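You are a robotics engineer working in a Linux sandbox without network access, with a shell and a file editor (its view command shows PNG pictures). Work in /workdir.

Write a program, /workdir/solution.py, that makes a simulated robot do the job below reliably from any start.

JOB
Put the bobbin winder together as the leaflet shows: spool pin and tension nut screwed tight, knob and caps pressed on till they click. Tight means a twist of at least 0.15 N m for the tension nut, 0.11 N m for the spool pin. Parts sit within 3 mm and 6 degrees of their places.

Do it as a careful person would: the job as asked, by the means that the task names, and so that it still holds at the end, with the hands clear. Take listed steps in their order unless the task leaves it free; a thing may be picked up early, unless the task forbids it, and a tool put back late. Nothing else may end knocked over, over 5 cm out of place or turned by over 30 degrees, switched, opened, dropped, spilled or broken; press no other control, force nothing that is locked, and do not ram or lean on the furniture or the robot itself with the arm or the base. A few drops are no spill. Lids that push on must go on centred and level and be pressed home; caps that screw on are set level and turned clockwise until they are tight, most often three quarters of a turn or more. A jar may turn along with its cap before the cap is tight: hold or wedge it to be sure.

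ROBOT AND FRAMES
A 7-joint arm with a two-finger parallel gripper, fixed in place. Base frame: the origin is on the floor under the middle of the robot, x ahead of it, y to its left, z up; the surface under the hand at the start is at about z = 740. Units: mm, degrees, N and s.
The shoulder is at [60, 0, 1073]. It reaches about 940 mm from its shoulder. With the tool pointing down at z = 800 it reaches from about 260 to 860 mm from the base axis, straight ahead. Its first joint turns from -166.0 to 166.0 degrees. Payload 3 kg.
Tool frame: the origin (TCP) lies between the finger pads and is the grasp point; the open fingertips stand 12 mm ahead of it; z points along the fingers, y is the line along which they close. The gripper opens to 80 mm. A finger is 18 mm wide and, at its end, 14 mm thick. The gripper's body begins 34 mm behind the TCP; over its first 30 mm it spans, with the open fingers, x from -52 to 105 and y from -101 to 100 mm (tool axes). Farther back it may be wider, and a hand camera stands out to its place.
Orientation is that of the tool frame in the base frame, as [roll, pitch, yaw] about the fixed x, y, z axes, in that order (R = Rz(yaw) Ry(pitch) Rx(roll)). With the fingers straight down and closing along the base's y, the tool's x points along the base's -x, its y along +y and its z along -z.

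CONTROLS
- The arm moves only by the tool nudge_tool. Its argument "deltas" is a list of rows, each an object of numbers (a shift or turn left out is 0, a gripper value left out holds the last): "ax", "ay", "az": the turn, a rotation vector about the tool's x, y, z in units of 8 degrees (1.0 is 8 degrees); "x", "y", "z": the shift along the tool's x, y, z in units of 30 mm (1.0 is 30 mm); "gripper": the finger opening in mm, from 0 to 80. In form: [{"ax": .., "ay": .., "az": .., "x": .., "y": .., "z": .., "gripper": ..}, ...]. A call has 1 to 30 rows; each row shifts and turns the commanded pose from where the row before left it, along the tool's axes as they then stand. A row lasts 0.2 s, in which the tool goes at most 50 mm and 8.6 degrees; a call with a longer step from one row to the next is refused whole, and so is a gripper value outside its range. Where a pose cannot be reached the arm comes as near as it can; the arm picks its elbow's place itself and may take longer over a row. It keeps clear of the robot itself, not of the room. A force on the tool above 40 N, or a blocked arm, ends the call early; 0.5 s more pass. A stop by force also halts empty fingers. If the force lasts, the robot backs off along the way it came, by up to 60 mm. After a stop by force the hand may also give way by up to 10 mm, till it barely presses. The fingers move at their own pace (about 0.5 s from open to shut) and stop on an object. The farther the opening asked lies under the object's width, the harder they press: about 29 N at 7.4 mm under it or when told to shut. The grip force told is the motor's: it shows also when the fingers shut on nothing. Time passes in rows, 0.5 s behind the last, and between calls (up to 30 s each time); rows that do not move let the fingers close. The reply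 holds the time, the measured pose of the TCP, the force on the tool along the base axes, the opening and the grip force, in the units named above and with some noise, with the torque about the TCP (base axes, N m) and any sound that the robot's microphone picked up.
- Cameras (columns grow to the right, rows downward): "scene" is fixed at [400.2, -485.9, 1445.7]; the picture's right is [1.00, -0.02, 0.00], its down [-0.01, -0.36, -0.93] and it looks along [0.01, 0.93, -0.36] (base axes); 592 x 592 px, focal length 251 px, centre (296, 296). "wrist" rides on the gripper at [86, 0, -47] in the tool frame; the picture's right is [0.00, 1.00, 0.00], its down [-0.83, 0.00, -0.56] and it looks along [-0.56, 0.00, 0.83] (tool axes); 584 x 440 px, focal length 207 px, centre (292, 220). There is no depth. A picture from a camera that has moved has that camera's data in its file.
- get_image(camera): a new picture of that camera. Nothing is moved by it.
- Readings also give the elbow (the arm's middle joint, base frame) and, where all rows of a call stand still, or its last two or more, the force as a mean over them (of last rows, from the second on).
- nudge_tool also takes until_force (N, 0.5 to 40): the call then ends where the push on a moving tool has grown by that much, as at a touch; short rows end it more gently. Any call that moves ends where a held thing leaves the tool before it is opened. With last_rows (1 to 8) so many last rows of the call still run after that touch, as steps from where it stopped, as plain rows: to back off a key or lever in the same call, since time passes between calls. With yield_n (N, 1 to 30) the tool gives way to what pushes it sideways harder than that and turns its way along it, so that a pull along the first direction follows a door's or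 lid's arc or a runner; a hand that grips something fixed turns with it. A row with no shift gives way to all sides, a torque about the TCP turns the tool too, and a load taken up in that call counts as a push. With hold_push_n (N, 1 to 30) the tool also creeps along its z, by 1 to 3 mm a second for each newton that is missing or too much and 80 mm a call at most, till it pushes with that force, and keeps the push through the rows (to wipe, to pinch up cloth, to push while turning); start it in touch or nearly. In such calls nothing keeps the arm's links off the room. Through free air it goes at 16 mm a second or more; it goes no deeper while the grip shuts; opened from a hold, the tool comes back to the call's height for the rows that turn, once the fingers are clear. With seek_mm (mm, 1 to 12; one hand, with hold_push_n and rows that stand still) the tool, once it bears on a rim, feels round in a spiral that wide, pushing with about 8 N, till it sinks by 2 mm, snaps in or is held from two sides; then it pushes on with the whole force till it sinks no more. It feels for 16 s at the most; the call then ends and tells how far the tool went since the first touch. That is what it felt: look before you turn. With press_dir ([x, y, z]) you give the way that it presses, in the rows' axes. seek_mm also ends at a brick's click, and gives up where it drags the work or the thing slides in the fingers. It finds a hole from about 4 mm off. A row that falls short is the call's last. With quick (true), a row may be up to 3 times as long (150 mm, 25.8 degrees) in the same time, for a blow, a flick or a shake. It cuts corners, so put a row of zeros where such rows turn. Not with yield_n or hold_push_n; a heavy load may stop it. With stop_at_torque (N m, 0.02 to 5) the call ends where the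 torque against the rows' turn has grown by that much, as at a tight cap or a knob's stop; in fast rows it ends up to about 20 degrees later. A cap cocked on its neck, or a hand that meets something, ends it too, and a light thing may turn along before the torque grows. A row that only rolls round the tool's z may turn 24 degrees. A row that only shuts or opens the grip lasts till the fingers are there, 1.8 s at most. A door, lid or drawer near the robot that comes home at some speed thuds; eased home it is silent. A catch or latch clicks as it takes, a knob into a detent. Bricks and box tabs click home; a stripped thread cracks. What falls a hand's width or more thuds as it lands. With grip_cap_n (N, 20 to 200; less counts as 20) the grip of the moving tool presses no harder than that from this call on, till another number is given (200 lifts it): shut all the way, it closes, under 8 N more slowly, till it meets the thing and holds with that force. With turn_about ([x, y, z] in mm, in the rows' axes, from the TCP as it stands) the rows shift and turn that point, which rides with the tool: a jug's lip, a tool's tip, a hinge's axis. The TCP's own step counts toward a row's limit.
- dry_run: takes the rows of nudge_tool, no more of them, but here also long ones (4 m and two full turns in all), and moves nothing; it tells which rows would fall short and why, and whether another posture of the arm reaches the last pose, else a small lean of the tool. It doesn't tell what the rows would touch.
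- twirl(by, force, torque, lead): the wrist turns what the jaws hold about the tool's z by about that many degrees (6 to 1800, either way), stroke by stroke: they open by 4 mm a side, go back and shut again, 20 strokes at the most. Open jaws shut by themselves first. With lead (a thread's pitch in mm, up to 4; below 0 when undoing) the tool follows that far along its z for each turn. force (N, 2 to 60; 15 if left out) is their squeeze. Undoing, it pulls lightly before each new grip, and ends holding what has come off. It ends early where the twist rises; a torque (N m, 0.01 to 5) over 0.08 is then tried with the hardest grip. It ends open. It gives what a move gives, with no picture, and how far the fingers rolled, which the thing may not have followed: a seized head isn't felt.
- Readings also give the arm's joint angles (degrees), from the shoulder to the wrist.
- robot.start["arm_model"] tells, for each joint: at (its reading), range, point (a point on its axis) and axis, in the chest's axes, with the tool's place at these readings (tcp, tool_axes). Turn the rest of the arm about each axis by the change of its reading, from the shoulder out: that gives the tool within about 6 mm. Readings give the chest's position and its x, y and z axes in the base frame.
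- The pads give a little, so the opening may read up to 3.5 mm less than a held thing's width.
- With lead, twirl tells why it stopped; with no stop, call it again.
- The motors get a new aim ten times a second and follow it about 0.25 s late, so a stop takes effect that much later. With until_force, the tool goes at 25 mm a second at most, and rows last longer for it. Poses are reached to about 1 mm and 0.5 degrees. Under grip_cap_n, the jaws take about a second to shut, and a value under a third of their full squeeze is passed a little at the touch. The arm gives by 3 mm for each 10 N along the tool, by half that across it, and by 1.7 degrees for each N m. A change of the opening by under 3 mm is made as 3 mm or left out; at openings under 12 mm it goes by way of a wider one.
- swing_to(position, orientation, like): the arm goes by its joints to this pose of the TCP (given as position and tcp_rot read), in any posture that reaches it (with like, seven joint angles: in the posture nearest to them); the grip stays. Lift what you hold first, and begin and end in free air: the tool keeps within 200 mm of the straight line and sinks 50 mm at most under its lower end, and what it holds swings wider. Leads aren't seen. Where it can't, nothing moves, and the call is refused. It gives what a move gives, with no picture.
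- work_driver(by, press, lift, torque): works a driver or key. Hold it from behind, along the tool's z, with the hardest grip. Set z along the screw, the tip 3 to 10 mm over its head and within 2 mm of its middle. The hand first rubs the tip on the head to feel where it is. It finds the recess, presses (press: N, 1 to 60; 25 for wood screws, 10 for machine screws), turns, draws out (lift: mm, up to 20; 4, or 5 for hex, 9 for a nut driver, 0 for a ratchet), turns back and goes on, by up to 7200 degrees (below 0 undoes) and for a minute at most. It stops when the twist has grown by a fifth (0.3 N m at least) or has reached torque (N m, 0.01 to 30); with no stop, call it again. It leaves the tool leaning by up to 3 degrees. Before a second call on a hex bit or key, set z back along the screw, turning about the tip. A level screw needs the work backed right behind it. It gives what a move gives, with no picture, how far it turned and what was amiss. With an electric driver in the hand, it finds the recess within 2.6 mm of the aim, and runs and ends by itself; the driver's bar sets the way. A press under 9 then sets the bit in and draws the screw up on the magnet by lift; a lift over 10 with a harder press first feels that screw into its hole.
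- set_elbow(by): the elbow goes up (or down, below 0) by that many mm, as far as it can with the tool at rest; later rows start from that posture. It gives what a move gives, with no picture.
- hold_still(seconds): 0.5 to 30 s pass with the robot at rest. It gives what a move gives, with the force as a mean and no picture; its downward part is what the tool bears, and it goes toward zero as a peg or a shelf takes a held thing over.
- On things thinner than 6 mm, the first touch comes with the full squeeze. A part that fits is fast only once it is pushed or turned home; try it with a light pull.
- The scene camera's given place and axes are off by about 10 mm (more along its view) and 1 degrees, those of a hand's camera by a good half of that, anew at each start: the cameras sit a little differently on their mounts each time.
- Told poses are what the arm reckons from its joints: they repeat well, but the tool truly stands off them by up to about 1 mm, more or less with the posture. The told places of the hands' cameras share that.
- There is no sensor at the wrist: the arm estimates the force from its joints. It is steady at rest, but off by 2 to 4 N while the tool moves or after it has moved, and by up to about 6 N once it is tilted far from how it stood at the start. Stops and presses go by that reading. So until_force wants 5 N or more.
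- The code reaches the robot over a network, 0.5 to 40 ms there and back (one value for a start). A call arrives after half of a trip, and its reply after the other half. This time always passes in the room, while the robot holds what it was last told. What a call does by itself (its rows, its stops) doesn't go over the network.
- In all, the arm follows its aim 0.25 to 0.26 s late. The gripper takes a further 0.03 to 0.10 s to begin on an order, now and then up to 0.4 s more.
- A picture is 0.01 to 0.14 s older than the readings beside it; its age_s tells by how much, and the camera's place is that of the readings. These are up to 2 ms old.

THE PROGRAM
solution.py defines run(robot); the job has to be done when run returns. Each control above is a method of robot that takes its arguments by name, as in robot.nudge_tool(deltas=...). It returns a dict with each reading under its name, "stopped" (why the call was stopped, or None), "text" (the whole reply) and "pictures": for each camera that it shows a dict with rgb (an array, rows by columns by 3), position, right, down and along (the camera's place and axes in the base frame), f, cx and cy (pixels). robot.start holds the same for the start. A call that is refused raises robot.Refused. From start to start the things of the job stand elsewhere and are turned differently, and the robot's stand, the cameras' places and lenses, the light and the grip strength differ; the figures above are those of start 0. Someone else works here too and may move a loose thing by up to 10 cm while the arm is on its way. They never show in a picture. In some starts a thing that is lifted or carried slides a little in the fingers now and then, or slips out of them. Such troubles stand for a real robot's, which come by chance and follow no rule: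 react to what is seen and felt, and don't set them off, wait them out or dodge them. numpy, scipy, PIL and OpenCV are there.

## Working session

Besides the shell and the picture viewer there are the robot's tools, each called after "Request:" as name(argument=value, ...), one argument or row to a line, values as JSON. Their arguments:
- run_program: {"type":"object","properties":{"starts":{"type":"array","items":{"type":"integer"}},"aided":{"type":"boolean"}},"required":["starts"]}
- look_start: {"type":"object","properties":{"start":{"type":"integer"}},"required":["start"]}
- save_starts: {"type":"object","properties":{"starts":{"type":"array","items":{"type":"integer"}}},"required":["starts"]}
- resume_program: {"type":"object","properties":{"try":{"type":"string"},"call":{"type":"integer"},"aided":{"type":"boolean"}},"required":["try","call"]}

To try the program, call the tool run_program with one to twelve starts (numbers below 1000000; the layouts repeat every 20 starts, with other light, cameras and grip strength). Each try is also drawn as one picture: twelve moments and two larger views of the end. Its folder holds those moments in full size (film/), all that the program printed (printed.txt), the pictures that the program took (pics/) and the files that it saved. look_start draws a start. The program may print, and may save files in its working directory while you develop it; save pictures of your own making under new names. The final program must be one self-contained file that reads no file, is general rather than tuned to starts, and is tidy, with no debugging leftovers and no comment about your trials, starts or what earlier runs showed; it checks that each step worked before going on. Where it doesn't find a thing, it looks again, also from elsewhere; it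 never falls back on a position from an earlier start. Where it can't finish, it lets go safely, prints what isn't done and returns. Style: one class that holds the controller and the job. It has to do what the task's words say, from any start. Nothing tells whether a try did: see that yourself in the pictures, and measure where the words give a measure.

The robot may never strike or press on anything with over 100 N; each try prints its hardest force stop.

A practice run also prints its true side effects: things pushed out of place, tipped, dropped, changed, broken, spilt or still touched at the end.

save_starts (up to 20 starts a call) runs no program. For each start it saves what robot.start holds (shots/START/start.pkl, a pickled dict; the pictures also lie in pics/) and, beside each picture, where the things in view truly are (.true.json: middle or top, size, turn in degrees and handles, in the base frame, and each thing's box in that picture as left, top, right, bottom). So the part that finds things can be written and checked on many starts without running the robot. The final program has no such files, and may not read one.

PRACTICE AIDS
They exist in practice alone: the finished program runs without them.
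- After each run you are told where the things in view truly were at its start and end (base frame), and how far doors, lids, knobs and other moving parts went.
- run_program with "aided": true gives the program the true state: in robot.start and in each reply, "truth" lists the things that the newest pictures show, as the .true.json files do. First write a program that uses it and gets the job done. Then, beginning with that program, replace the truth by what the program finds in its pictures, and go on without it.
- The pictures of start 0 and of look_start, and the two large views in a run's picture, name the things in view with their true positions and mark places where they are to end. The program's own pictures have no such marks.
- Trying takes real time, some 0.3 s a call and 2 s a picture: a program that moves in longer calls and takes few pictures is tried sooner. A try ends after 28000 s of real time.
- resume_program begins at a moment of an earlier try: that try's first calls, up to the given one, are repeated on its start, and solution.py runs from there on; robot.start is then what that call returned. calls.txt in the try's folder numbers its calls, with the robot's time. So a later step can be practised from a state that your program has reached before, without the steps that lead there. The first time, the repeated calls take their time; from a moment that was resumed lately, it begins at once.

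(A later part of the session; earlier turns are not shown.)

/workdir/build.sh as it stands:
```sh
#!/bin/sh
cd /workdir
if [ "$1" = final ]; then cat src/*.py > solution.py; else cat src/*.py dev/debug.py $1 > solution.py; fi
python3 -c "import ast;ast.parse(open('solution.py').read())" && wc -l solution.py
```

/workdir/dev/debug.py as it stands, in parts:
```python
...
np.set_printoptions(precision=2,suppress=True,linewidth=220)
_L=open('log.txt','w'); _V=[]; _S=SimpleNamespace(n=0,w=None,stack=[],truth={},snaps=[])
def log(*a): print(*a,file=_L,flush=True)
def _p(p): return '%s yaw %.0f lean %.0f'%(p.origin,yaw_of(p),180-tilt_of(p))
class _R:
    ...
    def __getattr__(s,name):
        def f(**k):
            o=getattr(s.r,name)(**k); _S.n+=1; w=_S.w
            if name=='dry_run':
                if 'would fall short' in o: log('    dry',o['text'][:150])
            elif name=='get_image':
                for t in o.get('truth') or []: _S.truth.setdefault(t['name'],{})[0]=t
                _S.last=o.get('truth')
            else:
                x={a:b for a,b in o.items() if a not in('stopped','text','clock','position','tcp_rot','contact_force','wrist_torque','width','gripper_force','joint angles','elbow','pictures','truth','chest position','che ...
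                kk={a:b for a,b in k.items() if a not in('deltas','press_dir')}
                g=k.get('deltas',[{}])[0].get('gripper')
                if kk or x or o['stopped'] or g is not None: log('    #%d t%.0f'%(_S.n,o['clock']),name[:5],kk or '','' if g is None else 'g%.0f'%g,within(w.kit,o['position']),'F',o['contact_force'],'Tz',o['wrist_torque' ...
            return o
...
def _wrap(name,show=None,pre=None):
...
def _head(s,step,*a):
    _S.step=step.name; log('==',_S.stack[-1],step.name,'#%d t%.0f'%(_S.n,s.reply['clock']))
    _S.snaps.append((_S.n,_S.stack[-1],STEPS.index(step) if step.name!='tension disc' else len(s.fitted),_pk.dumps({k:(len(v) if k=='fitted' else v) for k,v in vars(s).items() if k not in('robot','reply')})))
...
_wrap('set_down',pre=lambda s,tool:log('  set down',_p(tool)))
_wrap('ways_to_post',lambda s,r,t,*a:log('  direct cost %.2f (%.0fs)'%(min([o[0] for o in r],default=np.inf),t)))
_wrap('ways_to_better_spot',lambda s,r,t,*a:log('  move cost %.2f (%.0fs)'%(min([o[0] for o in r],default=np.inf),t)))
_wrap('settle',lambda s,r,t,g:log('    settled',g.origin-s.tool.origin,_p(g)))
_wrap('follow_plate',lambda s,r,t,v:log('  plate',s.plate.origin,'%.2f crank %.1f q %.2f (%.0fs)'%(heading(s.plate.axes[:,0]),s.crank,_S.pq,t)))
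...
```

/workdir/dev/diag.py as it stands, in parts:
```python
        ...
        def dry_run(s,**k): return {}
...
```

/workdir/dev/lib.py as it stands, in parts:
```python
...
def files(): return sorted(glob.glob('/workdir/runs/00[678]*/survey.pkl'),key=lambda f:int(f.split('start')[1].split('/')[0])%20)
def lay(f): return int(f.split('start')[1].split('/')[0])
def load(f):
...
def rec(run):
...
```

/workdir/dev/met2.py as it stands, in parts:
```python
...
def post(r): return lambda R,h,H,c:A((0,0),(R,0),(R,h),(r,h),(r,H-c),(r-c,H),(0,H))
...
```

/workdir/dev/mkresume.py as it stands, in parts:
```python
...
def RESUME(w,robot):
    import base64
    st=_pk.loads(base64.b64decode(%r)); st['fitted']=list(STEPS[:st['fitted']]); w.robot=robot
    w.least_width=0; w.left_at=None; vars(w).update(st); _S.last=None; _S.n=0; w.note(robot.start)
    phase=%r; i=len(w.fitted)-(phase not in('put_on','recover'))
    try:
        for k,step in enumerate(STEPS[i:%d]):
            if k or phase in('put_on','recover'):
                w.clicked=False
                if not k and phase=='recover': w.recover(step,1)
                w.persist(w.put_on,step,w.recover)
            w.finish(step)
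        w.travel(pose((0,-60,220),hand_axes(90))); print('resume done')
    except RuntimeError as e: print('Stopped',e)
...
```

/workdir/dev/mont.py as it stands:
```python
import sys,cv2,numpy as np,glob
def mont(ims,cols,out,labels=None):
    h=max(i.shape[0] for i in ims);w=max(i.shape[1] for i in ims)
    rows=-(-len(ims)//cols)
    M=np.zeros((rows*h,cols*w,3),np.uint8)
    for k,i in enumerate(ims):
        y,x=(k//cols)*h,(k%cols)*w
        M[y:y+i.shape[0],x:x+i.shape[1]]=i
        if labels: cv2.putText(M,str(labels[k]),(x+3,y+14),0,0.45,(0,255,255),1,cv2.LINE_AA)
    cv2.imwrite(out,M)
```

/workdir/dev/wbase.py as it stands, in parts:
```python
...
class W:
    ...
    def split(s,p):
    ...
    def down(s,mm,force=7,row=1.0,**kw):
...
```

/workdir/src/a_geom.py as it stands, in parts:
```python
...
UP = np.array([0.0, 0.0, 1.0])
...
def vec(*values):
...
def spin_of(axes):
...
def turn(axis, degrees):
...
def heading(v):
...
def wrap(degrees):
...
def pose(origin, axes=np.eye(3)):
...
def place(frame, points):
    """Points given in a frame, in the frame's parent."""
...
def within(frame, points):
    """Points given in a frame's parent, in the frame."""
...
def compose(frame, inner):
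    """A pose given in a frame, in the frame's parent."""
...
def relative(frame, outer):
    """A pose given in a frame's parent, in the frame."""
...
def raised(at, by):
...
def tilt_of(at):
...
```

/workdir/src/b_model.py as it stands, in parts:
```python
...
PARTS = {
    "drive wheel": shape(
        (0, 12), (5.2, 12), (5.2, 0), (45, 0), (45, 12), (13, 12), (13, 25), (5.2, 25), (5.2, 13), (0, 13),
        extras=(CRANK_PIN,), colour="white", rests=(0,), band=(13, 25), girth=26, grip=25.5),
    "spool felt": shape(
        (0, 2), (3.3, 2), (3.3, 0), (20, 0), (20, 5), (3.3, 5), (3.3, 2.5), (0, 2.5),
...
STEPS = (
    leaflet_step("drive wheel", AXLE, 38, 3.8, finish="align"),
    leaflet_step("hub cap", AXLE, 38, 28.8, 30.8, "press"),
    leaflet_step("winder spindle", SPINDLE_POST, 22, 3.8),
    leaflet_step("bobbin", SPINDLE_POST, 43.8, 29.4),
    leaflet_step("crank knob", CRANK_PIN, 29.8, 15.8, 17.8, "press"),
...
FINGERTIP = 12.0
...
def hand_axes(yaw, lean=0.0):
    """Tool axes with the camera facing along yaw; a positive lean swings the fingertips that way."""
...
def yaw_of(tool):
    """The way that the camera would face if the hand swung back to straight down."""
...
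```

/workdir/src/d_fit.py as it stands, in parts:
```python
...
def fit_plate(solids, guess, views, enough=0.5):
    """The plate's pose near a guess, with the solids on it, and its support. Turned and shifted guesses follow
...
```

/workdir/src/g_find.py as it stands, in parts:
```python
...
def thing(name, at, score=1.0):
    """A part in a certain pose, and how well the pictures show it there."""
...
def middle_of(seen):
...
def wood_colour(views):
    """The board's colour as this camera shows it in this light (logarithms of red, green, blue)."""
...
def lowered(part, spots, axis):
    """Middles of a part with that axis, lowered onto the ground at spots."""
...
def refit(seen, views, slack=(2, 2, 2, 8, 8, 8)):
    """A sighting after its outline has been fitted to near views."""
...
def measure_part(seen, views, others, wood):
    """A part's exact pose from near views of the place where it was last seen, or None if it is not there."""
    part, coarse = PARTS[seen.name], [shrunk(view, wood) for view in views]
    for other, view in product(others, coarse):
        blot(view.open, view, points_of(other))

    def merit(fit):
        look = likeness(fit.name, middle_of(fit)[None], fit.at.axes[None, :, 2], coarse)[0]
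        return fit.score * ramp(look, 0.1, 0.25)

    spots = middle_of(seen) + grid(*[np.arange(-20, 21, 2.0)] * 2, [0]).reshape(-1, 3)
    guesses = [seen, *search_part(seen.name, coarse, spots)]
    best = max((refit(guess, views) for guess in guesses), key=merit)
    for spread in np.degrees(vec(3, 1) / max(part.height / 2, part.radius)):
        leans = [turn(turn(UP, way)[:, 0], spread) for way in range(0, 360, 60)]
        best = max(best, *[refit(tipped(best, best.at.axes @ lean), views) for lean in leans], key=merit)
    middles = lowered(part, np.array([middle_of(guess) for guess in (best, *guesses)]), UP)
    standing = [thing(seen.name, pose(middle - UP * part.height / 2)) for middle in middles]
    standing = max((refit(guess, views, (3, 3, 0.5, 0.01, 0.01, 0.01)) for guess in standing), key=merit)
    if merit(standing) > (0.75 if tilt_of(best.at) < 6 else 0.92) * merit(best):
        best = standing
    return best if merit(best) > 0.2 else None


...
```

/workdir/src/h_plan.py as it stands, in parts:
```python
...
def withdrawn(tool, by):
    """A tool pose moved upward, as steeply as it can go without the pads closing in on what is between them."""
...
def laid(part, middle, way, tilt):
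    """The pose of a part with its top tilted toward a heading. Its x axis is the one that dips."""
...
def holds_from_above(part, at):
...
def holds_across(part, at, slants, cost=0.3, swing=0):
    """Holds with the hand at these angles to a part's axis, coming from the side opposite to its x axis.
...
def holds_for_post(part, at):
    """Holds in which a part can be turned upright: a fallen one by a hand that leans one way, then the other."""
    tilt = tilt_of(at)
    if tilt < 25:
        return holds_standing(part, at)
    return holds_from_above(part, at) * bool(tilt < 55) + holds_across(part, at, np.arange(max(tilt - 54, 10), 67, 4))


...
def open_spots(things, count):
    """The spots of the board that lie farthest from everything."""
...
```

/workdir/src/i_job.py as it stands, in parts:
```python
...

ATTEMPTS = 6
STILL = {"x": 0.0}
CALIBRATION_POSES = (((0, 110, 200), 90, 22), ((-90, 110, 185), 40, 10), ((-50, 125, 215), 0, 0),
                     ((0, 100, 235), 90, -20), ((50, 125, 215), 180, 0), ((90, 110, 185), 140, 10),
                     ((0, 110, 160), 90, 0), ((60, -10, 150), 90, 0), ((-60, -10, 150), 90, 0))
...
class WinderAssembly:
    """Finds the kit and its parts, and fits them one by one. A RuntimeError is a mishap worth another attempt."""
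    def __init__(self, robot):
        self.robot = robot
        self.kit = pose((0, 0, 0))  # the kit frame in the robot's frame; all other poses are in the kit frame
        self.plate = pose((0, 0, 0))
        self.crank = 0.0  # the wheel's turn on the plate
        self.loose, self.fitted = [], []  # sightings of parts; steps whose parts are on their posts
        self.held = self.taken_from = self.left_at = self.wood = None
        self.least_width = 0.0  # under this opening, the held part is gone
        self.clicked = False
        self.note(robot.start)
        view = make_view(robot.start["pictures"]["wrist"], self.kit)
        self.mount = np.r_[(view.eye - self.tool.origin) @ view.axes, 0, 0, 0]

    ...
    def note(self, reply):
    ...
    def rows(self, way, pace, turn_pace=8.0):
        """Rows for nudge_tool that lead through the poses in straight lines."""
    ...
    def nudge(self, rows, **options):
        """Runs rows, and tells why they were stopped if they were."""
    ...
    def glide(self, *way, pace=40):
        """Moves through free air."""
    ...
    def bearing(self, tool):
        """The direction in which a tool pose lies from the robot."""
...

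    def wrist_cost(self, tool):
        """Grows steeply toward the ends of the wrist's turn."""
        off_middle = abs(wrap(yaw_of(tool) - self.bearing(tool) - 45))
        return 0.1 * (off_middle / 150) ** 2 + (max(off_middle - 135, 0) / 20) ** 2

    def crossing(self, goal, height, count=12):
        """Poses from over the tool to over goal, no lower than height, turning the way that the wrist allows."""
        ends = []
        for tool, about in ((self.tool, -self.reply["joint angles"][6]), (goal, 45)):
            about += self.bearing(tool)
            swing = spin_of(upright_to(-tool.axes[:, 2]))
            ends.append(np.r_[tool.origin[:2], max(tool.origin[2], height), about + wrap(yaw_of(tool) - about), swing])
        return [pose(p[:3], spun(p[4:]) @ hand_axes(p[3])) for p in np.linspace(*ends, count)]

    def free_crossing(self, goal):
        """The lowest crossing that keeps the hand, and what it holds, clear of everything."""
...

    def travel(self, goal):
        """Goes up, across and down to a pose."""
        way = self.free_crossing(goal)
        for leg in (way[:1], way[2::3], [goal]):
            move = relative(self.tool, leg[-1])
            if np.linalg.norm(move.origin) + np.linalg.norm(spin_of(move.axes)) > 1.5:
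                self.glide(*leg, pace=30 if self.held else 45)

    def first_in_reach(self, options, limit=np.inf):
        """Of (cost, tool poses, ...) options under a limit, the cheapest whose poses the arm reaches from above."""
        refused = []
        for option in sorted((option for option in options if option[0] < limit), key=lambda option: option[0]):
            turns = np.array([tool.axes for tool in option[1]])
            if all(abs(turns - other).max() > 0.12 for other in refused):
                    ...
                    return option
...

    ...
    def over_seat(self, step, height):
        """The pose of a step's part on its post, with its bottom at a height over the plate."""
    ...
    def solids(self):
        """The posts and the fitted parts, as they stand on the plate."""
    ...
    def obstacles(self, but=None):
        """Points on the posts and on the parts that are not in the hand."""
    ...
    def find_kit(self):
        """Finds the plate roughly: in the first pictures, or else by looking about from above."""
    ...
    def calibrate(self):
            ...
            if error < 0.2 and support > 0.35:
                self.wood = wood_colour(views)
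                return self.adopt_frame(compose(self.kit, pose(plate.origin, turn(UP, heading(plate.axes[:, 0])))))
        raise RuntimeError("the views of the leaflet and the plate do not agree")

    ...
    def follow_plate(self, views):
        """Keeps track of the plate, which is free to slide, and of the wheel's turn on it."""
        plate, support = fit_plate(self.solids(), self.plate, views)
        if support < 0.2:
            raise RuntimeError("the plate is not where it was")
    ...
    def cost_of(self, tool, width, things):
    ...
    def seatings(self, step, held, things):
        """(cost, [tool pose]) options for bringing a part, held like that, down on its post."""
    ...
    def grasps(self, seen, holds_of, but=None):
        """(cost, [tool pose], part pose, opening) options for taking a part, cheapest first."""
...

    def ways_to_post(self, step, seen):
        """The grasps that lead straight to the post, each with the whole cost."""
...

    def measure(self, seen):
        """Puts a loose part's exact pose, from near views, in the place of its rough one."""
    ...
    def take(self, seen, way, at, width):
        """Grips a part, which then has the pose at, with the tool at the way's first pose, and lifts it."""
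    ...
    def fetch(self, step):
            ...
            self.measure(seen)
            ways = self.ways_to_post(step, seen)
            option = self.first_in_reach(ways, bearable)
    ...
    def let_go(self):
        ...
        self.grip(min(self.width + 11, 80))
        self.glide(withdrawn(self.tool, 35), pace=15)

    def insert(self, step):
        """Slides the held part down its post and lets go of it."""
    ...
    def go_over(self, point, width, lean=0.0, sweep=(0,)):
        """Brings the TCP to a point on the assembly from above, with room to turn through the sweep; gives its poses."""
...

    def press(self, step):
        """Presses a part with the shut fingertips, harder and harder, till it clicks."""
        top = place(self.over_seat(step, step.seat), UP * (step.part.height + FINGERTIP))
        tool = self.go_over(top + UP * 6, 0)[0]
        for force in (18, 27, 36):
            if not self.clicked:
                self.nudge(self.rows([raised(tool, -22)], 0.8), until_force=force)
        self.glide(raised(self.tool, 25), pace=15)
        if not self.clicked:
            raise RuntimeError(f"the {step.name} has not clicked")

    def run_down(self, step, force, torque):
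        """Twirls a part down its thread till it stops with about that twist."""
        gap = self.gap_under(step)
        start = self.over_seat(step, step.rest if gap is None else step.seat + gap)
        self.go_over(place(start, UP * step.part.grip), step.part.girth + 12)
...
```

```bash
cd /workdir && python3 - <<'EOF'
import sys; sys.path.insert(0,'dev')
from lib import *
for f in files()[1:]:
    k=pickle.load(open(f[:-4]+'_kit.pkl','rb')); print(lay(f)%20,k.origin.round(0),'head %.0f r %.0f bearing-in-kit %.0f'%(heading(k.axes[:,0]),np.hypot(*k.origin[:2]-(60,0)),heading(within(k,(0,0,0))*-1)),end=' | ')
EOF
cat > dev/_x.py <<'EOF'
def RESUME(w,robot):
    w.__init__(robot); w.find_kit()
    def st(tag): log(tag,_p(w.tool),'q',np.round(w.reply['joint angles']),'elbow',np.round(w.reply['elbow']),'real %.0f'%(_t.time()-T0))
    T0=_t.time()
    def dry(way): return robot.dry_run(deltas=w.rows(way,400,90))['text'][:110]
    for yaw,lean in ((10,52),(50,52),(90,52),(160,45),(0,-46),(180,-46),(-90,-46)):
        try:
            w.travel(pose((-80,20,170),hand_axes(yaw))); st('neutral')
            g=pose((-90,13,150),hand_axes(yaw,lean))
            log('   dry',dry([g]))
            w.glide(g); st('   leaned')
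            log('   up',dry([raised(g,100)]),'| down',dry([raised(g,-80)]))
        except RuntimeError as e:
            st('   failed %s'%e)
            w.note(robot.set_elbow(by=100)); st('   elbow up')
        try: w.glide(pose(w.tool.origin,hand_axes(yaw)))
        except RuntimeError as e: st('   stuck %s'%e)
EOF
./build.sh dev/_x.py
```

```text
0 [351. 343. 748.] head -45 r 450 bearing-in-kit 90 | 1 [280. 414. 748.] head -45 r 469 bearing-in-kit 101 | 2 [314. 520. 748.] head -45 r 579 bearing-in-kit 104 | 3 [314. 449. 748.] head -45 r 516 bearing-in-kit 100 | 4 [315. 379. 748.] head -45 r 456 bearing-in-kit 95 | 5 [421. 485. 749.] head -45 r 604 bearing-in-kit 94 | 6 [244. 448. 748.] head -45 r 485 bearing-in-kit 106 | 7 [280. 484. 748.] head -45 r 531 bearing-in-kit 105 | 8 [315. 520. 748.] head -45 r 579 bearing-in-kit 104 | 9 [456. 378. 748.] head -45 r 547 bearing-in-kit 84 | 10 [350. 413. 748.] head -45 r 505 bearing-in-kit 95 | 11 [350. 485. 749.] head -45 r 565 bearing-in-kit 99 | 12 [315. 378. 749.] head -45 r 456 bearing-in-kit 95 | 13 [314. 378. 749.] head -45 r 455 bearing-in-kit 95 | 14 [315. 378. 749.] head -45 r 456 bearing-in-kit 95 | 15 [421. 414. 749.] head -45 r 549 bearing-in-kit 89 | 16 [440.  45. 749.] head -90 r 382 bearing-in-kit 96 | 17 [421. 343. 748.] head -45 r 498 bearing-in-kit 84 | 18 [386. 449. 749.] head -45 r 555 bearing-in-kit 94 | 19 [491. 414. 747.] head -45 r 598 bearing-in-kit 85 | 1598 solution.py
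```

Request:
run_program(
  starts=[10,5],
)

```text
start 10: the program ran to its end; ended at 70 s after 45 calls; force stops 0; side effects: none; picture: runs/019_start10/film.png
truly, at the start (base frame, mm): drive wheel middle [544.0, 339.0, 761.0], turned -45.0 degrees; winder spindle middle [417.0, 255.0, 768.0], turned -45.0 degrees; steel bobbin middle [385.0, 202.0, 745.0], turned -17.0 degrees; tension disc middle [396.0, 516.0, 760.0], turned -45.0 degrees; tension disc middle [435.0, 477.0, 760.0], turned -45.0 degrees; tension spring middle [350.0, 562.0, 755.0], turned -45.0 degrees; spool felt middle [477.0, 434.0, 760.0], turned -45.0 degrees; orange spool middle [120.0, 499.0, 770.0], turned 98.0 degrees; hub cap middle [318.0, 277.0, 747.0], turned 108.0 degrees; crank knob middle [463.0, 301.0, 764.0], turned 135.0 degrees; tension nut middle [241.0, 402.0, 755.0], turned -63.0 degrees; spool pin middle [192.0, 504.0, 756.0], turned -140.0 degrees; spool cap middle [172.0, 579.0, 755.0], turned -94.0 degrees; winder base middle [350.0, 414.0, 789.0], turned -45.0 degrees; folded green t-shirt middle [675.0, 138.0, 771.0], turned -44.0 degrees; folded grey t-shirt middle [679.0, 148.0, 750.0], turned -46.0 degrees
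truly, at the end (base frame, mm): drive wheel middle [544.0, 339.0, 761.0], turned -45.0 degrees; winder spindle middle [417.0, 255.0, 768.0], turned -45.0 degrees; steel bobbin middle [385.0, 202.0, 745.0], turned -17.0 degrees; tension disc middle [396.0, 516.0, 760.0], turned -45.0 degrees; tension disc middle [435.0, 477.0, 760.0], turned -45.0 degrees; tension spring middle [350.0, 562.0, 755.0], turned -45.0 degrees; spool felt middle [477.0, 434.0, 760.0], turned -45.0 degrees; orange spool middle [120.0, 499.0, 770.0], turned 98.0 degrees; hub cap middle [318.0, 277.0, 747.0], turned 108.0 degrees; crank knob middle [463.0, 301.0, 764.0], turned 135.0 degrees; tension nut middle [241.0, 402.0, 755.0], turned -63.0 degrees; spool pin middle [192.0, 504.0, 756.0], turned -140.0 degrees; spool cap middle [172.0, 579.0, 755.0], turned -94.0 degrees; winder base middle [350.0, 414.0, 789.0], turned -45.0 degrees; work board middle [438.0, 502.0, 749.0], turned -45.0 degrees; winder leaflet middle [526.0, 590.0, 881.0], turned -45.0 degrees

start 5: the program ran to its end; ended at 70 s after 46 calls; force stops 0; side effects: none; picture: runs/019_start5/film.png
truly, at the start (base frame, mm): drive wheel middle [615.0, 410.0, 761.0], turned -45.0 degrees; winder spindle middle [401.0, 384.0, 768.0], turned 71.0 degrees; steel bobbin middle [482.0, 289.0, 753.0], turned 30.0 degrees; tension disc middle [467.0, 587.0, 760.0], turned -45.0 degrees; tension disc middle [506.0, 548.0, 760.0], turned -45.0 degrees; spool felt middle [548.0, 504.0, 760.0], turned -45.0 degrees; orange spool middle [299.0, 629.0, 770.0], turned 39.0 degrees; hub cap middle [437.0, 322.0, 755.0], turned -41.0 degrees; crank knob middle [285.0, 575.0, 757.0], turned 16.0 degrees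; tension nut middle [234.0, 545.0, 755.0], turned 168.0 degrees; spool pin middle [361.0, 658.0, 786.0], turned 135.0 degrees; spool cap middle [317.0, 713.0, 755.0], turned -45.0 degrees; folded green t-shirt middle [746.0, 209.0, 771.0], turned -44.0 degrees; folded grey t-shirt middle [750.0, 219.0, 750.0], turned -46.0 degrees
truly, at the end (base frame, mm): drive wheel middle [615.0, 410.0, 761.0], turned -45.0 degrees; winder spindle middle [401.0, 384.0, 768.0], turned 71.0 degrees; steel bobbin middle [482.0, 289.0, 753.0], turned 30.0 degrees; tension disc middle [467.0, 587.0, 760.0], turned -45.0 degrees; tension disc middle [506.0, 548.0, 760.0], turned -45.0 degrees; tension spring middle [404.0, 654.0, 755.0], turned -51.0 degrees; spool felt middle [548.0, 504.0, 760.0], turned -45.0 degrees; orange spool middle [299.0, 629.0, 770.0], turned 39.0 degrees; hub cap middle [437.0, 322.0, 755.0], turned -41.0 degrees; crank knob middle [285.0, 575.0, 757.0], turned 16.0 degrees; tension nut middle [234.0, 545.0, 755.0], turned 168.0 degrees; spool pin middle [361.0, 658.0, 786.0], turned 135.0 degrees; spool cap middle [317.0, 713.0, 755.0], turned -45.0 degrees; winder base middle [421.0, 484.0, 789.0], turned -45.0 degrees; work board middle [509.0, 573.0, 749.0], turned -45.0 degrees; winder leaflet middle [597.0, 660.0, 881.0], turned -45.0 degrees
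```

```bash
cd /workdir; cut -c1-230 runs/019_start10/log.txt | sed 's/\. / /g; s/  */ /g'; echo; cut -c1-200 runs/019_start5/log.txt | sed 's/\. / /g; s/  */ /g' | grep -v neutral
```

```text
neutral [-80.12 19.73 170.4 ] yaw 10 lean 0 q [ 45 11 18 130 -5 40 102.] elbow [ 138 115 1369.] real 4
 dry would fall short: row 1 (row 1: the arm would meet the robot's body; short by 2.0 mm and 4.0 degrees; another posture of the arm reaches the last pose
 dry would fall short: row 1 (row 1: the arm would meet the robot's body; short by 2.0 mm and 4.0 degrees; another 
 #6 t14 nudge [-89.02 13.36 151.8 ] F [-2.0, 0.4, 1.9] Tz 0.02 w 79.9 {'out of reach, approached as far as the arm can': "row 7 (row 7: the arm would meet the robot's body; short by 2.0 mm and 4.0 degrees)"}
 leaned [-89.02 13.36 151.8 ] yaw 10 lean 48 q [132 40 -59 120 -13 56 119.] elbow [ -46 222 1288.] real 7
 dry would fall short: row 1 (row 1: the arm would meet the robot's body; short by 95.0 mm and 4.0 degrees; another posture of the arm reaches the last pos
 up would fall short: row 1 (row 1: the arm would meet the robot's body; short by 95.0 mm and 4.0 degrees; another | down every row is in reach
neutral [-80.33 20.93 170.2 ] yaw 50 lean 0 q [105 14 -42 130 15 41 48.] elbow [ 78 146 1364.] real 11
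 dry would fall short: row 1 (row 1: the arm would meet the robot's body; short by 3.0 mm and 7.0 degrees; another posture of the arm reaches the last pose
 dry would fall short: row 1 (row 1: the arm would meet the robot's body; short by 3.0 mm and 7.0 degrees; another 
 #12 t21 nudge [-88.25 14.14 153.6 ] F [-2.0, -0.2, 2.7] Tz -0.08 w 79.9 {'out of reach, approached as far as the arm can': "row 7 (row 7: the arm would meet the robot's body; short by 3.0 mm and 7.0 degrees)"}
 failed the arm fell short of its aim (out of reach) [-88.25 14.14 153.6 ] yaw 50 lean 45 q [140 31 -70 139 -44 19 113.] elbow [ -32 178 1330.] real 14
 #13 t22 set_e {'by': 100} [-88.53 13.72 153.1 ] F [-2.8, 0.5, 0.5] Tz -0.12 w 79.9 {'out of reach, approached as far as the arm can': 'row 1'}
 elbow up [-88.53 13.72 153.1 ] yaw 50 lean 45 q [137 27 -67 138 -51 22 117.] elbow [ -14 174 1339.] real 14
neutral [-79.62 19.94 170.1 ] yaw 90 lean 0 q [ 86 11 -24 130 7 40 13.] elbow [ 101 134 1368.] real 18
 dry every row is in reach
 leaned [-90.65 12.87 150.5 ] yaw 90 lean 52 q [ -16 42 78 144 -135 50 118.] elbow [ 299 16 1295.] real 22
 up every row is in reach | down every row is in reach
neutral [-79.69 20.72 169.7 ] yaw 160 lean 0 q [-14 62 86 124 -68 72 -10.] elbow [ 353 11 1218.] real 28
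 dry every row is in reach
 leaned [-90.09 12.59 150.1 ] yaw 160 lean 45 q [-32 84 76 137 -83 32 -18.] elbow [ 371 -100 1086.] real 30
 up every row is in reach | down every row is in reach
neutral [-79.69 19.73 169.6 ] yaw 0 lean 0 q [ 19 15 44 130 -15 41 119.] elbow [ 171 98 1364.] real 38
 dry every row is in reach
 leaned [-89.87 13.93 150.2 ] yaw 0 lean 46 q [-14 37 69 136 25 27 72.] elbow [ 288 22 1306.] real 40
 up every row is in reach | down every row is in reach
neutral [-80.19 19.94 170.2 ] yaw -180 lean 1 q [ -1 24 65 129 -31 45 -51.] elbow [ 224 71 1347.] real 46
 dry every row is in reach
 leaned [-90.09 13.15 150.4 ] yaw 180 lean 46 q [ 38 34 44 111 -56 88 -26.] elbow [ 203 183 1303.] real 49
 up every row is in reach | down every row is in reach
neutral [-79.55 20.58 169.8 ] yaw -90 lean 0 q [ -11 40 77 127 -50 55 -128.] elbow [ 290 38 1302.] real 54
 dry every row is in reach
 leaned [-90.09 12.45 150.1 ] yaw -90 lean 46 q [ -5 24 67 140 -126 33 -56.] elbow [ 226 62 1347.] real 57
 up every row is in reach | down every row is in reach
end #45 t70

 dry every row is in reach
 leaned [-89.94 13.15 150.6 ] yaw 10 lean 52 q [108 47 -43 96 -22 65 118.] elbow [ 28 277 1242.] real 8
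 up every row is in reach | down every row is in reach
 dry every row is in reach
 leaned [-90.23 13.58 150.1 ] yaw 50 lean 52 q [126 48 -63 122 -29 17 102.] elbow [ -35 254 1254.] real 15
 up every row is in reach | down every row is in reach
 dry every row is in reach
 leaned [-90.09 12.73 150.1 ] yaw 90 lean 52 q [107 40 -45 133 0 -29 36.] elbow [ 42 255 1277.] real 21
 dry would fall short: row 1 (row 1: joint 6 at its end (1 is at the shoulder); short by 39.0 mm and 0.0 degrees; another posture of the arm reaches the la
 up every row is in reach | down would fall short: row 1 (row 1: joint 6 at its end (1 is at the shoulder); short by 39.0 mm and 0.0 degrees; a
 dry every row is in reach
 leaned [-90.51 13.01 149.8 ] yaw 160 lean 45 q [ 18 31 42 119 55 24 -112.] elbow [ 249 119 1311.] real 29
 up every row is in reach | down every row is in reach
 dry every row is in reach
 leaned [-90.37 13.01 150.1 ] yaw 0 lean 46 q [ 54 29 -3 109 62 56 54.] elbow [ 195 181 1309.] real 38
 up every row is in reach | down every row is in reach
 dry every row is in reach
 leaned [-89.87 13.65 149.8 ] yaw 180 lean 46 q [ 76 40 -5 89 -37 78 -46.] elbow [ 130 257 1261.] real 47
 up every row is in reach | down every row is in reach
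 dry every row is in reach
 leaned [-90.51 13.58 149.3 ] yaw -90 lean 46 q [ 74 26 -18 113 -127 5 -38.] elbow [ 141 196 1322.] real 55
 up every row is in reach | down every row is in reach
end #46 t70
```

```bash
cd /workdir && cat > dev/arm.py <<'EOF'
from lib import *
def fk(M,q):
    P=np.array(M['point'],float); A=np.array(M['axis'],float); R=np.eye(3); t=np.zeros(3); pts=[];axs=[]
    for p,a,d in zip(P,A,q-np.array(M['at'])):
        pts.append(R@p+t); axs.append(R@a); r=turn(a,d); t=R@(p-r@p)+t; R=R@r
    return pose(R@M['tcp']+t,R@np.array(M['tool_axes']).T),np.array(pts),np.array(axs)
def ik(M,goal,q,w3=1e-3):
    lo,hi=np.array(M['range']).T
    for it in range(60):
        T,pts,axs=fk(M,q); e=np.r_[(goal.origin-T.origin)/200,np.radians(spin_of(goal.axes@T.axes.T))]
        J=np.r_[np.cross(axs,T.origin-pts).T/200,axs.T]; J[:,2]*=w3
        if abs(e).max()<1e-3: break
        e=e/max(1,np.linalg.norm(e)/0.25)
        d=J.T@np.linalg.solve(J@J.T+1e-3*np.eye(6),e); d[2]*=w3; q=q+np.degrees(d)
    return q,pts,abs(e).max()
if __name__=='__main__':
    print({tuple(map(tuple,pickle.load(open('shots/%d/start.pkl'%i,'rb'))['arm_model']['range'])) for i in range(20)})
    for L in (0,10,5,16):
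        M=pickle.load(open('shots/%d/start.pkl'%L,'rb'))['arm_model']
        f=[f for f in files()[1:] if lay(f)%20==L][0]; k=pickle.load(open(f[:-4]+'_kit.pkl','rb')); k=pose(k.origin-(0,0,1073),k.axes)
        q0=np.array(M['at']); q0[0]+=q0[2]; q0[2]=0
        for yaw,lean in [(y,52) for y in (0,30,60,90,120,150)]+[(y,-70) for y in (150,180,210,240,270)]:
            q,_,_=ik(M,compose(k,pose((-85,15,70),hand_axes(90))),q0)
            for s in np.linspace(0,1,8): q,_,_=ik(M,compose(k,pose((-85,15,70),hand_axes(90+(yaw-90)*s))),q)
            for s in np.linspace(0,1,8): q,pts,e=ik(M,compose(k,pose((-85,15,70),hand_axes(yaw,lean*s))),q)
            print(L,yaw,lean,q.round(0),'wrist',within(k,pts[5]).round(0),'%.2f'%e)
EOF
python3 dev/arm.py | sed 's/\. / /g; s/  */ /g'
```

```text
{((-164.0, 164.0), (-99.0, 99.0), (-164.0, 164.0), (6.0, 174.0), (-164.0, 164.0), (-33.0, 179.0), (-209.0, 119.0))}
0 0 52 [ 74 30 -0 122 -47 69 154.] wrist [-200 -24 259.] 0.00
0 30 52 [ 73 23 -0 135 -75 55 153.] wrist [-164 -78 259.] 0.00
0 60 52 [ 68 18 -0 143 -112 43 158.] wrist [-113 -99 262.] 0.00
0 90 52 [ 62 17 -0 145 -156 35 171.] wrist [-71 -95 266.] 0.00
0 120 52 [ 57 17 0 145 155 35 -170.] wrist [-43 -87 266.] 0.00
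0 150 52 [ 51 18 0 143 111 43 -158.] wrist [ -4 -70 262.] 0.00
0 150 -70 [ 73 48 -0 94 -30 102 -19.] wrist [-243 73 219.] 0.00
0 180 -70 [ 79 39 -0 113 -51 87 -23.] wrist [-252 -19 217.] 0.00
0 210 -70 [ 80 30 -0 131 -78 73 -20.] wrist [-214 -94 219.] 0.00
0 240 -70 [ 76 24 -0 144 -114 65 -11.] wrist [-152 -137 222.] 0.00
0 270 -70 [ 66 20 -0 152 -157 63 -3.] wrist [ -80 -150 223.] 0.00
10 0 52 [ 77 38 -0 106 -44 75 149.] wrist [-202 -30 257.] 0.00
10 30 52 [ 76 30 -0 122 -69 58 147.] wrist [-163 -86 255.] 0.00
10 60 52 [ 71 25 -0 132 -103 42 151.] wrist [-106 -107 258.] 0.00
10 90 52 [ 65 23 -0 134 -148 31 164.] wrist [-61 -96 264.] 0.00
10 120 52 [ 63 23 0 133 160 29 -170.] wrist [-44 -88 266.] 0.00
10 150 52 [ 57 24 0 133 113 39 -153.] wrist [ -6 -77 259.] 0.00
10 150 -70 [ 76 60 0 71 -30 113 -23.] wrist [-247 68 217.] 0.00
10 180 -70 [ 81 48 0 96 -50 93 -28.] wrist [-253 -27 214.] 0.00
10 210 -70 [ 82 37 0 118 -75 75 -26.] wrist [-211 -102 215.] 0.00
10 240 -70 [ 78 30 0 133 -110 63 -18.] wrist [-144 -142 219.] 0.00
10 270 -70 [ 70 25 -0 141 -152 57 -7.] wrist [ -74 -150 223.] 0.00
5 0 52 [ 73 51 -0 83 -45 80 140.] wrist [-206 -41 251.] 0.00
5 30 52 [ 72 40 -0 104 -68 58 137.] wrist [-162 -99 248.] 0.00
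5 60 52 [ 66 34 -0 115 -100 39 140.] wrist [ -97 -118 251.] 0.00
5 90 52 [ 61 34 -0 114 -146 22 158.] wrist [-51 -98 262.] 0.00
5 120 52 [ 61 34 0 114 149 21 -159.] wrist [-56 -98 262.] 0.00
5 150 52 [ 56 34 0 115 102 38 -141.] wrist [ -8 -94 251.] 0.00
5 150 -70 [ 71 48 -0 91 -26 104 -18.] wrist [-249 26 210.] 0.14
5 180 -70 [ 77 61 0 71 -54 98 -39.] wrist [-256 -41 205.] 0.00
5 210 -70 [ 76 46 0 100 -78 74 -35.] wrist [-207 -114 209.] 0.00
5 240 -70 [ 71 38 -0 116 -112 58 -26.] wrist [-136 -149 215.] 0.00
5 270 -70 [ 64 34 -0 122 -155 48 -10.] wrist [ -69 -150 222.] 0.00
16 0 52 [ 34 24 -0 132 -45 67 159.] wrist [-198 -17 262.] 0.00
16 30 52 [ 34 18 -0 144 -72 56 158.] wrist [-166 -70 262.] 0.00
16 60 52 [ 30 13 -0 153 -109 46 162.] wrist [-118 -95 263.] 0.00
16 90 52 [ 22 10 -0 156 -152 40 172.] wrist [-73 -94 266.] 0.00
16 120 52 [ 16 10 0 156 162 39 -175.] wrist [-37 -84 266.] 0.00
16 150 52 [ 8 12 0 154 117 44 -164.] wrist [ -1 -61 264.] 0.00
16 150 -70 [ 32 41 0 108 -27 98 -14.] wrist [-239 79 221.] 0.00
16 180 -70 [ 39 34 0 123 -47 85 -18.] wrist [-251 -12 220.] 0.00
16 210 -70 [ 42 26 0 139 -73 74 -15.] wrist [-217 -87 221.] 0.00
16 240 -70 [ 39 20 -0 152 -108 68 -8.] wrist [-157 -133 223.] 0.00
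16 270 -70 [ 29 16 -0 162 -151 68 -1.] wrist [ -83 -149 223.] 0.00
```

```bash
cd /workdir && grep "^kit" runs/017*/log.txt; python3 - <<'EOF'
p='src/i_job.py'; s=open(p).read()
a=s.index('    def wrist_cost'); b=s.index('    def crossing')
s=s[:a]+'''    def wrist_cost(self, tool):
        """Grows steeply toward the ends of the last joint's turn, both at a pose and with the hand swung down."""
        forearm = hand_axes(self.bearing(tool), FOREARM_LEAN)[:, 2] @ tool.axes
        turns = vec(heading(forearm * (-1, -1, 1)), self.bearing(tool) - yaw_of(tool))
        off_middle = abs(wrap(turns - WRIST_MIDDLE)).max()
        return 0.1 * (off_middle / 150) ** 2 + (max(off_middle - 135, 0) / 20) ** 2

'''+s[b:]
s=s.replace('''(goal, 45)):''','''(goal, -WRIST_MIDDLE)):''')
s=s.replace('''ATTEMPTS = 6
''','''ATTEMPTS = 6
WRIST_MIDDLE = -45.0
FOREARM_LEAN = 32.0
''')
a=s.index('    def travel('); b=s.index('    def first_in_reach')
s=s[:a]+'''    def travel(self, goal):
        """Goes up, across and down to a pose. The elbow drifts as the hand turns, and is raised again on the way."""
        way = self.free_crossing(goal)
        for leg in (way[:1], way[2::3], [goal]):
            move = relative(self.tool, leg[-1])
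            if np.linalg.norm(move.origin) + np.linalg.norm(spin_of(move.axes)) > 1.5:
                self.glide(*leg, pace=30 if self.held else 45)
            _, shoulder, upper_arm = self.reply["joint angles"][:3]
            if leg[-1] is way[-1] and abs(upper_arm) > 25 and shoulder > 15:
                self.note(self.robot.set_elbow(by=200))

'''+s[b:]
a=s.index('    def ways_to_post'); b=s.index('    def measure(')
s=s[:a]+'''    def with_seating(self, seen, options):
        """(cost, [tool pose], part pose, ...) options, each with the cost added of going on to the part's post."""
        step = next(step for step in STEPS[len(self.fitted):] if step.name == seen.name)
        things, costs, whole = self.obstacles(but=seen), {}, []
        for cost, way, at, *rest in options:
            held = relative(way[0], at)
            kind = tuple(np.round(np.r_[held.axes[:, 2] * 30, held.origin[2] / 6])) + (cost,) * len(step.part.extras)
            if kind not in costs:
                costs[kind] = min(option[0] for option in self.seatings(step, held, things))
            whole.append((cost + costs[kind], way, at, *rest))
        return whole

    def better_spots(self, seen):
        """(cost, pose) of the places on the board where a part, once let go in that pose, is easiest to take."""
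        part, things, tilt = PARTS[seen.name], self.obstacles(but=seen), tilt_of(seen.at)
        rest = min(part.rests, key=lambda rest: abs(rest - tilt))
        release, options = rest + 18 if tilt > 150 else rest, []
        for spot, way in product(open_spots(things, 6), range(0, 360, 30)):
            at, dropped = [laid(part, lowered(part, spot[None], laid(part, spot, way, angle).axes[:, 2])[0], way, angle)
                           for angle in (rest, release)]
            holds = holds_across(part, at, (rest - 42, rest - 26)) if rest else holds_from_above(part, at)[::4]
            options += [(cost + self.cost_of(tool, span + 12, things), [tool], at, dropped) for cost, tool, _, span in holds]
        options = self.with_seating(seen, [option for option in options if option[0] < np.inf])
        spots = {id(dropped): (cost, dropped) for cost, _, _, dropped in sorted(options, key=lambda option: -option[0])}
        return sorted(spots.values(), key=lambda spot: spot[0])[:20]

    def ways_to_better_spot(self, seen):
        """Grasps with a second tool pose that lays the part down where it is easier to take."""
        things, options = self.obstacles(but=seen), []
        for (cost, way, at, width), (later, target) in product(self.grasps(seen, holds_for_moving)[:20],
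                                                               self.better_spots(seen)):
            tool = compose(target, relative(at, way[0]))
            options.append((cost + later + self.cost_of(raised(tool, 1), width, things), way + [tool], at, width))
        return options

'''+s[b:]
s=s.replace("ways = self.ways_to_post(step, seen)","ways = self.with_seating(seen, self.grasps(seen, holds_for_post))")
a=s.index('    def press(self'); b=s.index('    def run_down')
s=s[:a]+'''    def press(self, step):
        """Presses a part with the shut fingertips, harder and harder, till it clicks, and then once more."""
        home = place(self.over_seat(step, step.seat), UP * (step.part.height + FINGERTIP))
        tool = self.go_over(home + UP * 6, 0)[0]
        for force in (18, 25, 32, 39, 40):
            clicked = self.clicked
            self.nudge(self.rows([raised(tool, -24)], 1.0), until_force=force)
            if clicked:
                break
        gap = self.tool.origin[2] - home[2]
        self.glide(raised(self.tool, 25), pace=15)
        if gap > (2.8 if self.clicked else 1.0):
            raise RuntimeError(f"the {step.name} has not clicked home")

'''+s[b:]
s=s.replace('''        self.glide(withdrawn(self.tool, 35), pace=15)
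''','''        self.nudge(self.rows([withdrawn(self.tool, 35)], 15))
''')
s=s.replace('''                self.wood = wood_colour(views)
''','''                self.wood, self.clarity = wood_colour(views), support
''')
s=s.replace('''        plate, support = fit_plate(self.solids(), self.plate, views)
        if support < 0.2:''','''        plate, support = fit_plate(self.solids(), self.plate, views, 0.6 * self.clarity)
        if support < 0.4 * self.clarity:''')
s=s.replace('''        self.clicked = False
        self.note(robot.start)''','''        self.clarity = 1.0  # the support that a true fit of the plate has with this camera
        self.clicked = False
        self.note(robot.start)''')
open(p,'w').write(s)

p='src/h_plan.py'; s=open(p).read()
s=s.replace("np.arange(max(tilt - 54, 10), 67, 4)","np.arange(max(tilt - 54, 10), 77, 4)")
open(p,'w').write(s)

p='src/g_find.py'; s=open(p).read()
a=s.index('    middles = lowered(part, np.array([middle_of(guess)'); b=s.index('    return best if merit')
s=s[:a]+'''    resting = []
    for guess, rest in product((best, *guesses), part.rests):
        way = heading(guess.at.axes[:, 2]) + 180 * (part.reversible and tilt_of(guess.at) > 135)
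        middle = lowered(part, middle_of(guess)[None], laid(part, UP, way, rest).axes[:, 2])[0]
        resting.append(refit(thing(seen.name, laid(part, middle, way, rest)), views, (3, 3, 0.3, 0.01, 0.01, 8)))
    resting = max(resting, key=merit)
    if merit(resting) > (0.75 if abs(tilt_of(best.at) - tilt_of(resting.at)) < 6 else 0.92) * merit(best):
        best = resting
'''.replace(" + 180 * (part.reversible and tilt_of(guess.at) > 135)","")+s[b:]
open(p,'w').write(s)

p='dev/debug.py'; s=open(p).read()
s=s.replace("_wrap('ways_to_post',lambda s,r,t,*a:log('  direct cost","_wrap('with_seating',lambda s,r,t,*a:log('  direct cost")
s=s.replace("log('==',_S.stack[-1],step.name,'#%d t%.0f'%(_S.n,s.reply['clock']))","log('==',_S.stack[-1],step.name,'#%d t%.0f real %.0f'%(_S.n,s.reply['clock'],_t.time()-_T0))")
s=s.replace("_L=open(","_T0=_t.time(); _L=open(")
s=s.replace("g.origin-s.tool.origin,_p(g)))","g.origin-s.tool.origin,_p(g),'q',*[round(q) for q in s.reply['joint angles']]))")
s=s.replace("(o['stopped'] or '')[:70],x or '')","(o['stopped'] or '').replace('the force on the tool changed by as much as was asked','F').split(';')[0][:70],x or '')")
open(p,'w').write(s)
p='dev/mkresume.py'; s=open(p).read()
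s=s.replace("w.left_at=None;","w.left_at=None; w.clarity=0.6;")
open(p,'w').write(s)
EOF
cat > dev/t10.py <<'EOF'
from lib import *
d,V=rec('018')
for name,lo,hi in (('spool pin',476,495),('spool pin',508,530),('crank knob',237,250)):
    views=[v for v in V if lo<v.n<hi and 'fetch' in v.tag]; seen=[s for s in views[0].loose if s.name==name][0]
    for k in (2,3):
        r=measure_part(seen,views[:k],[s for s in views[0].loose if s is not seen],d['wood']); print(name,k,r.at.origin,tilt_of(r.at),heading(r.at.axes[:,2]),r.score)
k=d['kit']; t=pose((0,0,0),hand_axes(10,0))
w=WinderAssembly.__new__(WinderAssembly); w.kit=k
for yaw,lean in ((10,0),(90,0),(180,0),(0,52),(60,52),(150,52),(180,-70),(240,-70),(0,-46)):
    tool=pose((-85,15,70),hand_axes(yaw,lean)); f=hand_axes(w.bearing(tool), FOREARM_LEAN)[:, 2] @ tool.axes
    print(yaw,lean,heading(f*(-1,-1,1)).round(),(w.bearing(tool)-yaw).round(),w.wrist_cost(tool).round(2))
EOF
python3 dev/t10.py
```

```text
runs/017_start10/log.txt:kit [349.97 412.55 747.95] -45.118573460622834 mount [ -0.04 -40.79 -77.56  -0.07   0.21   0.75] q 0.63 #21
runs/017_start5/log.txt:kit [420.51 484.48 748.17] -45.081312350813306 mount [ -2.41 -40.54 -85.25   0.55   0.45   0.16] q 0.79 #21
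spool pin 2 [-174.87  -10.25   13.37] 97.99999707766516 -93.87805041452339 0.39978736305391516
spool pin 3 [-174.8   -10.1    13.21] 97.99994934089796 -93.85278579156176 0.34762123225717495
spool pin 2 [163.56 -39.67  12.53] 99.88879747707148 2.3336081083923474 0.532695271500217
spool pin 3 [163.74 -40.2   13.09] 100.41028010607185 2.854158131010125 0.47017597701974506
crank knob 2 [159.28   1.34  -1.55] 1.587486189326335 -84.7869460047598 0.8052896764543321
crank knob 3 [158.66   0.27  -1.31] 1.4050617521308681 17.284860734708268 0.7668939956740753
10 0 -93.0 93.0 0.11
90 0 -13.0 13.0 0.02
180 0 77.0 -77.0 0.07
0 52 -145.0 103.0 0.54
60 52 -140.0 43.0 0.04
150 52 139.0 -47.0 4.33
180 -70 32.0 -77.0 0.03
240 -70 29.0 -137.0 0.04
0 -46 -44.0 103.0 0.54
```

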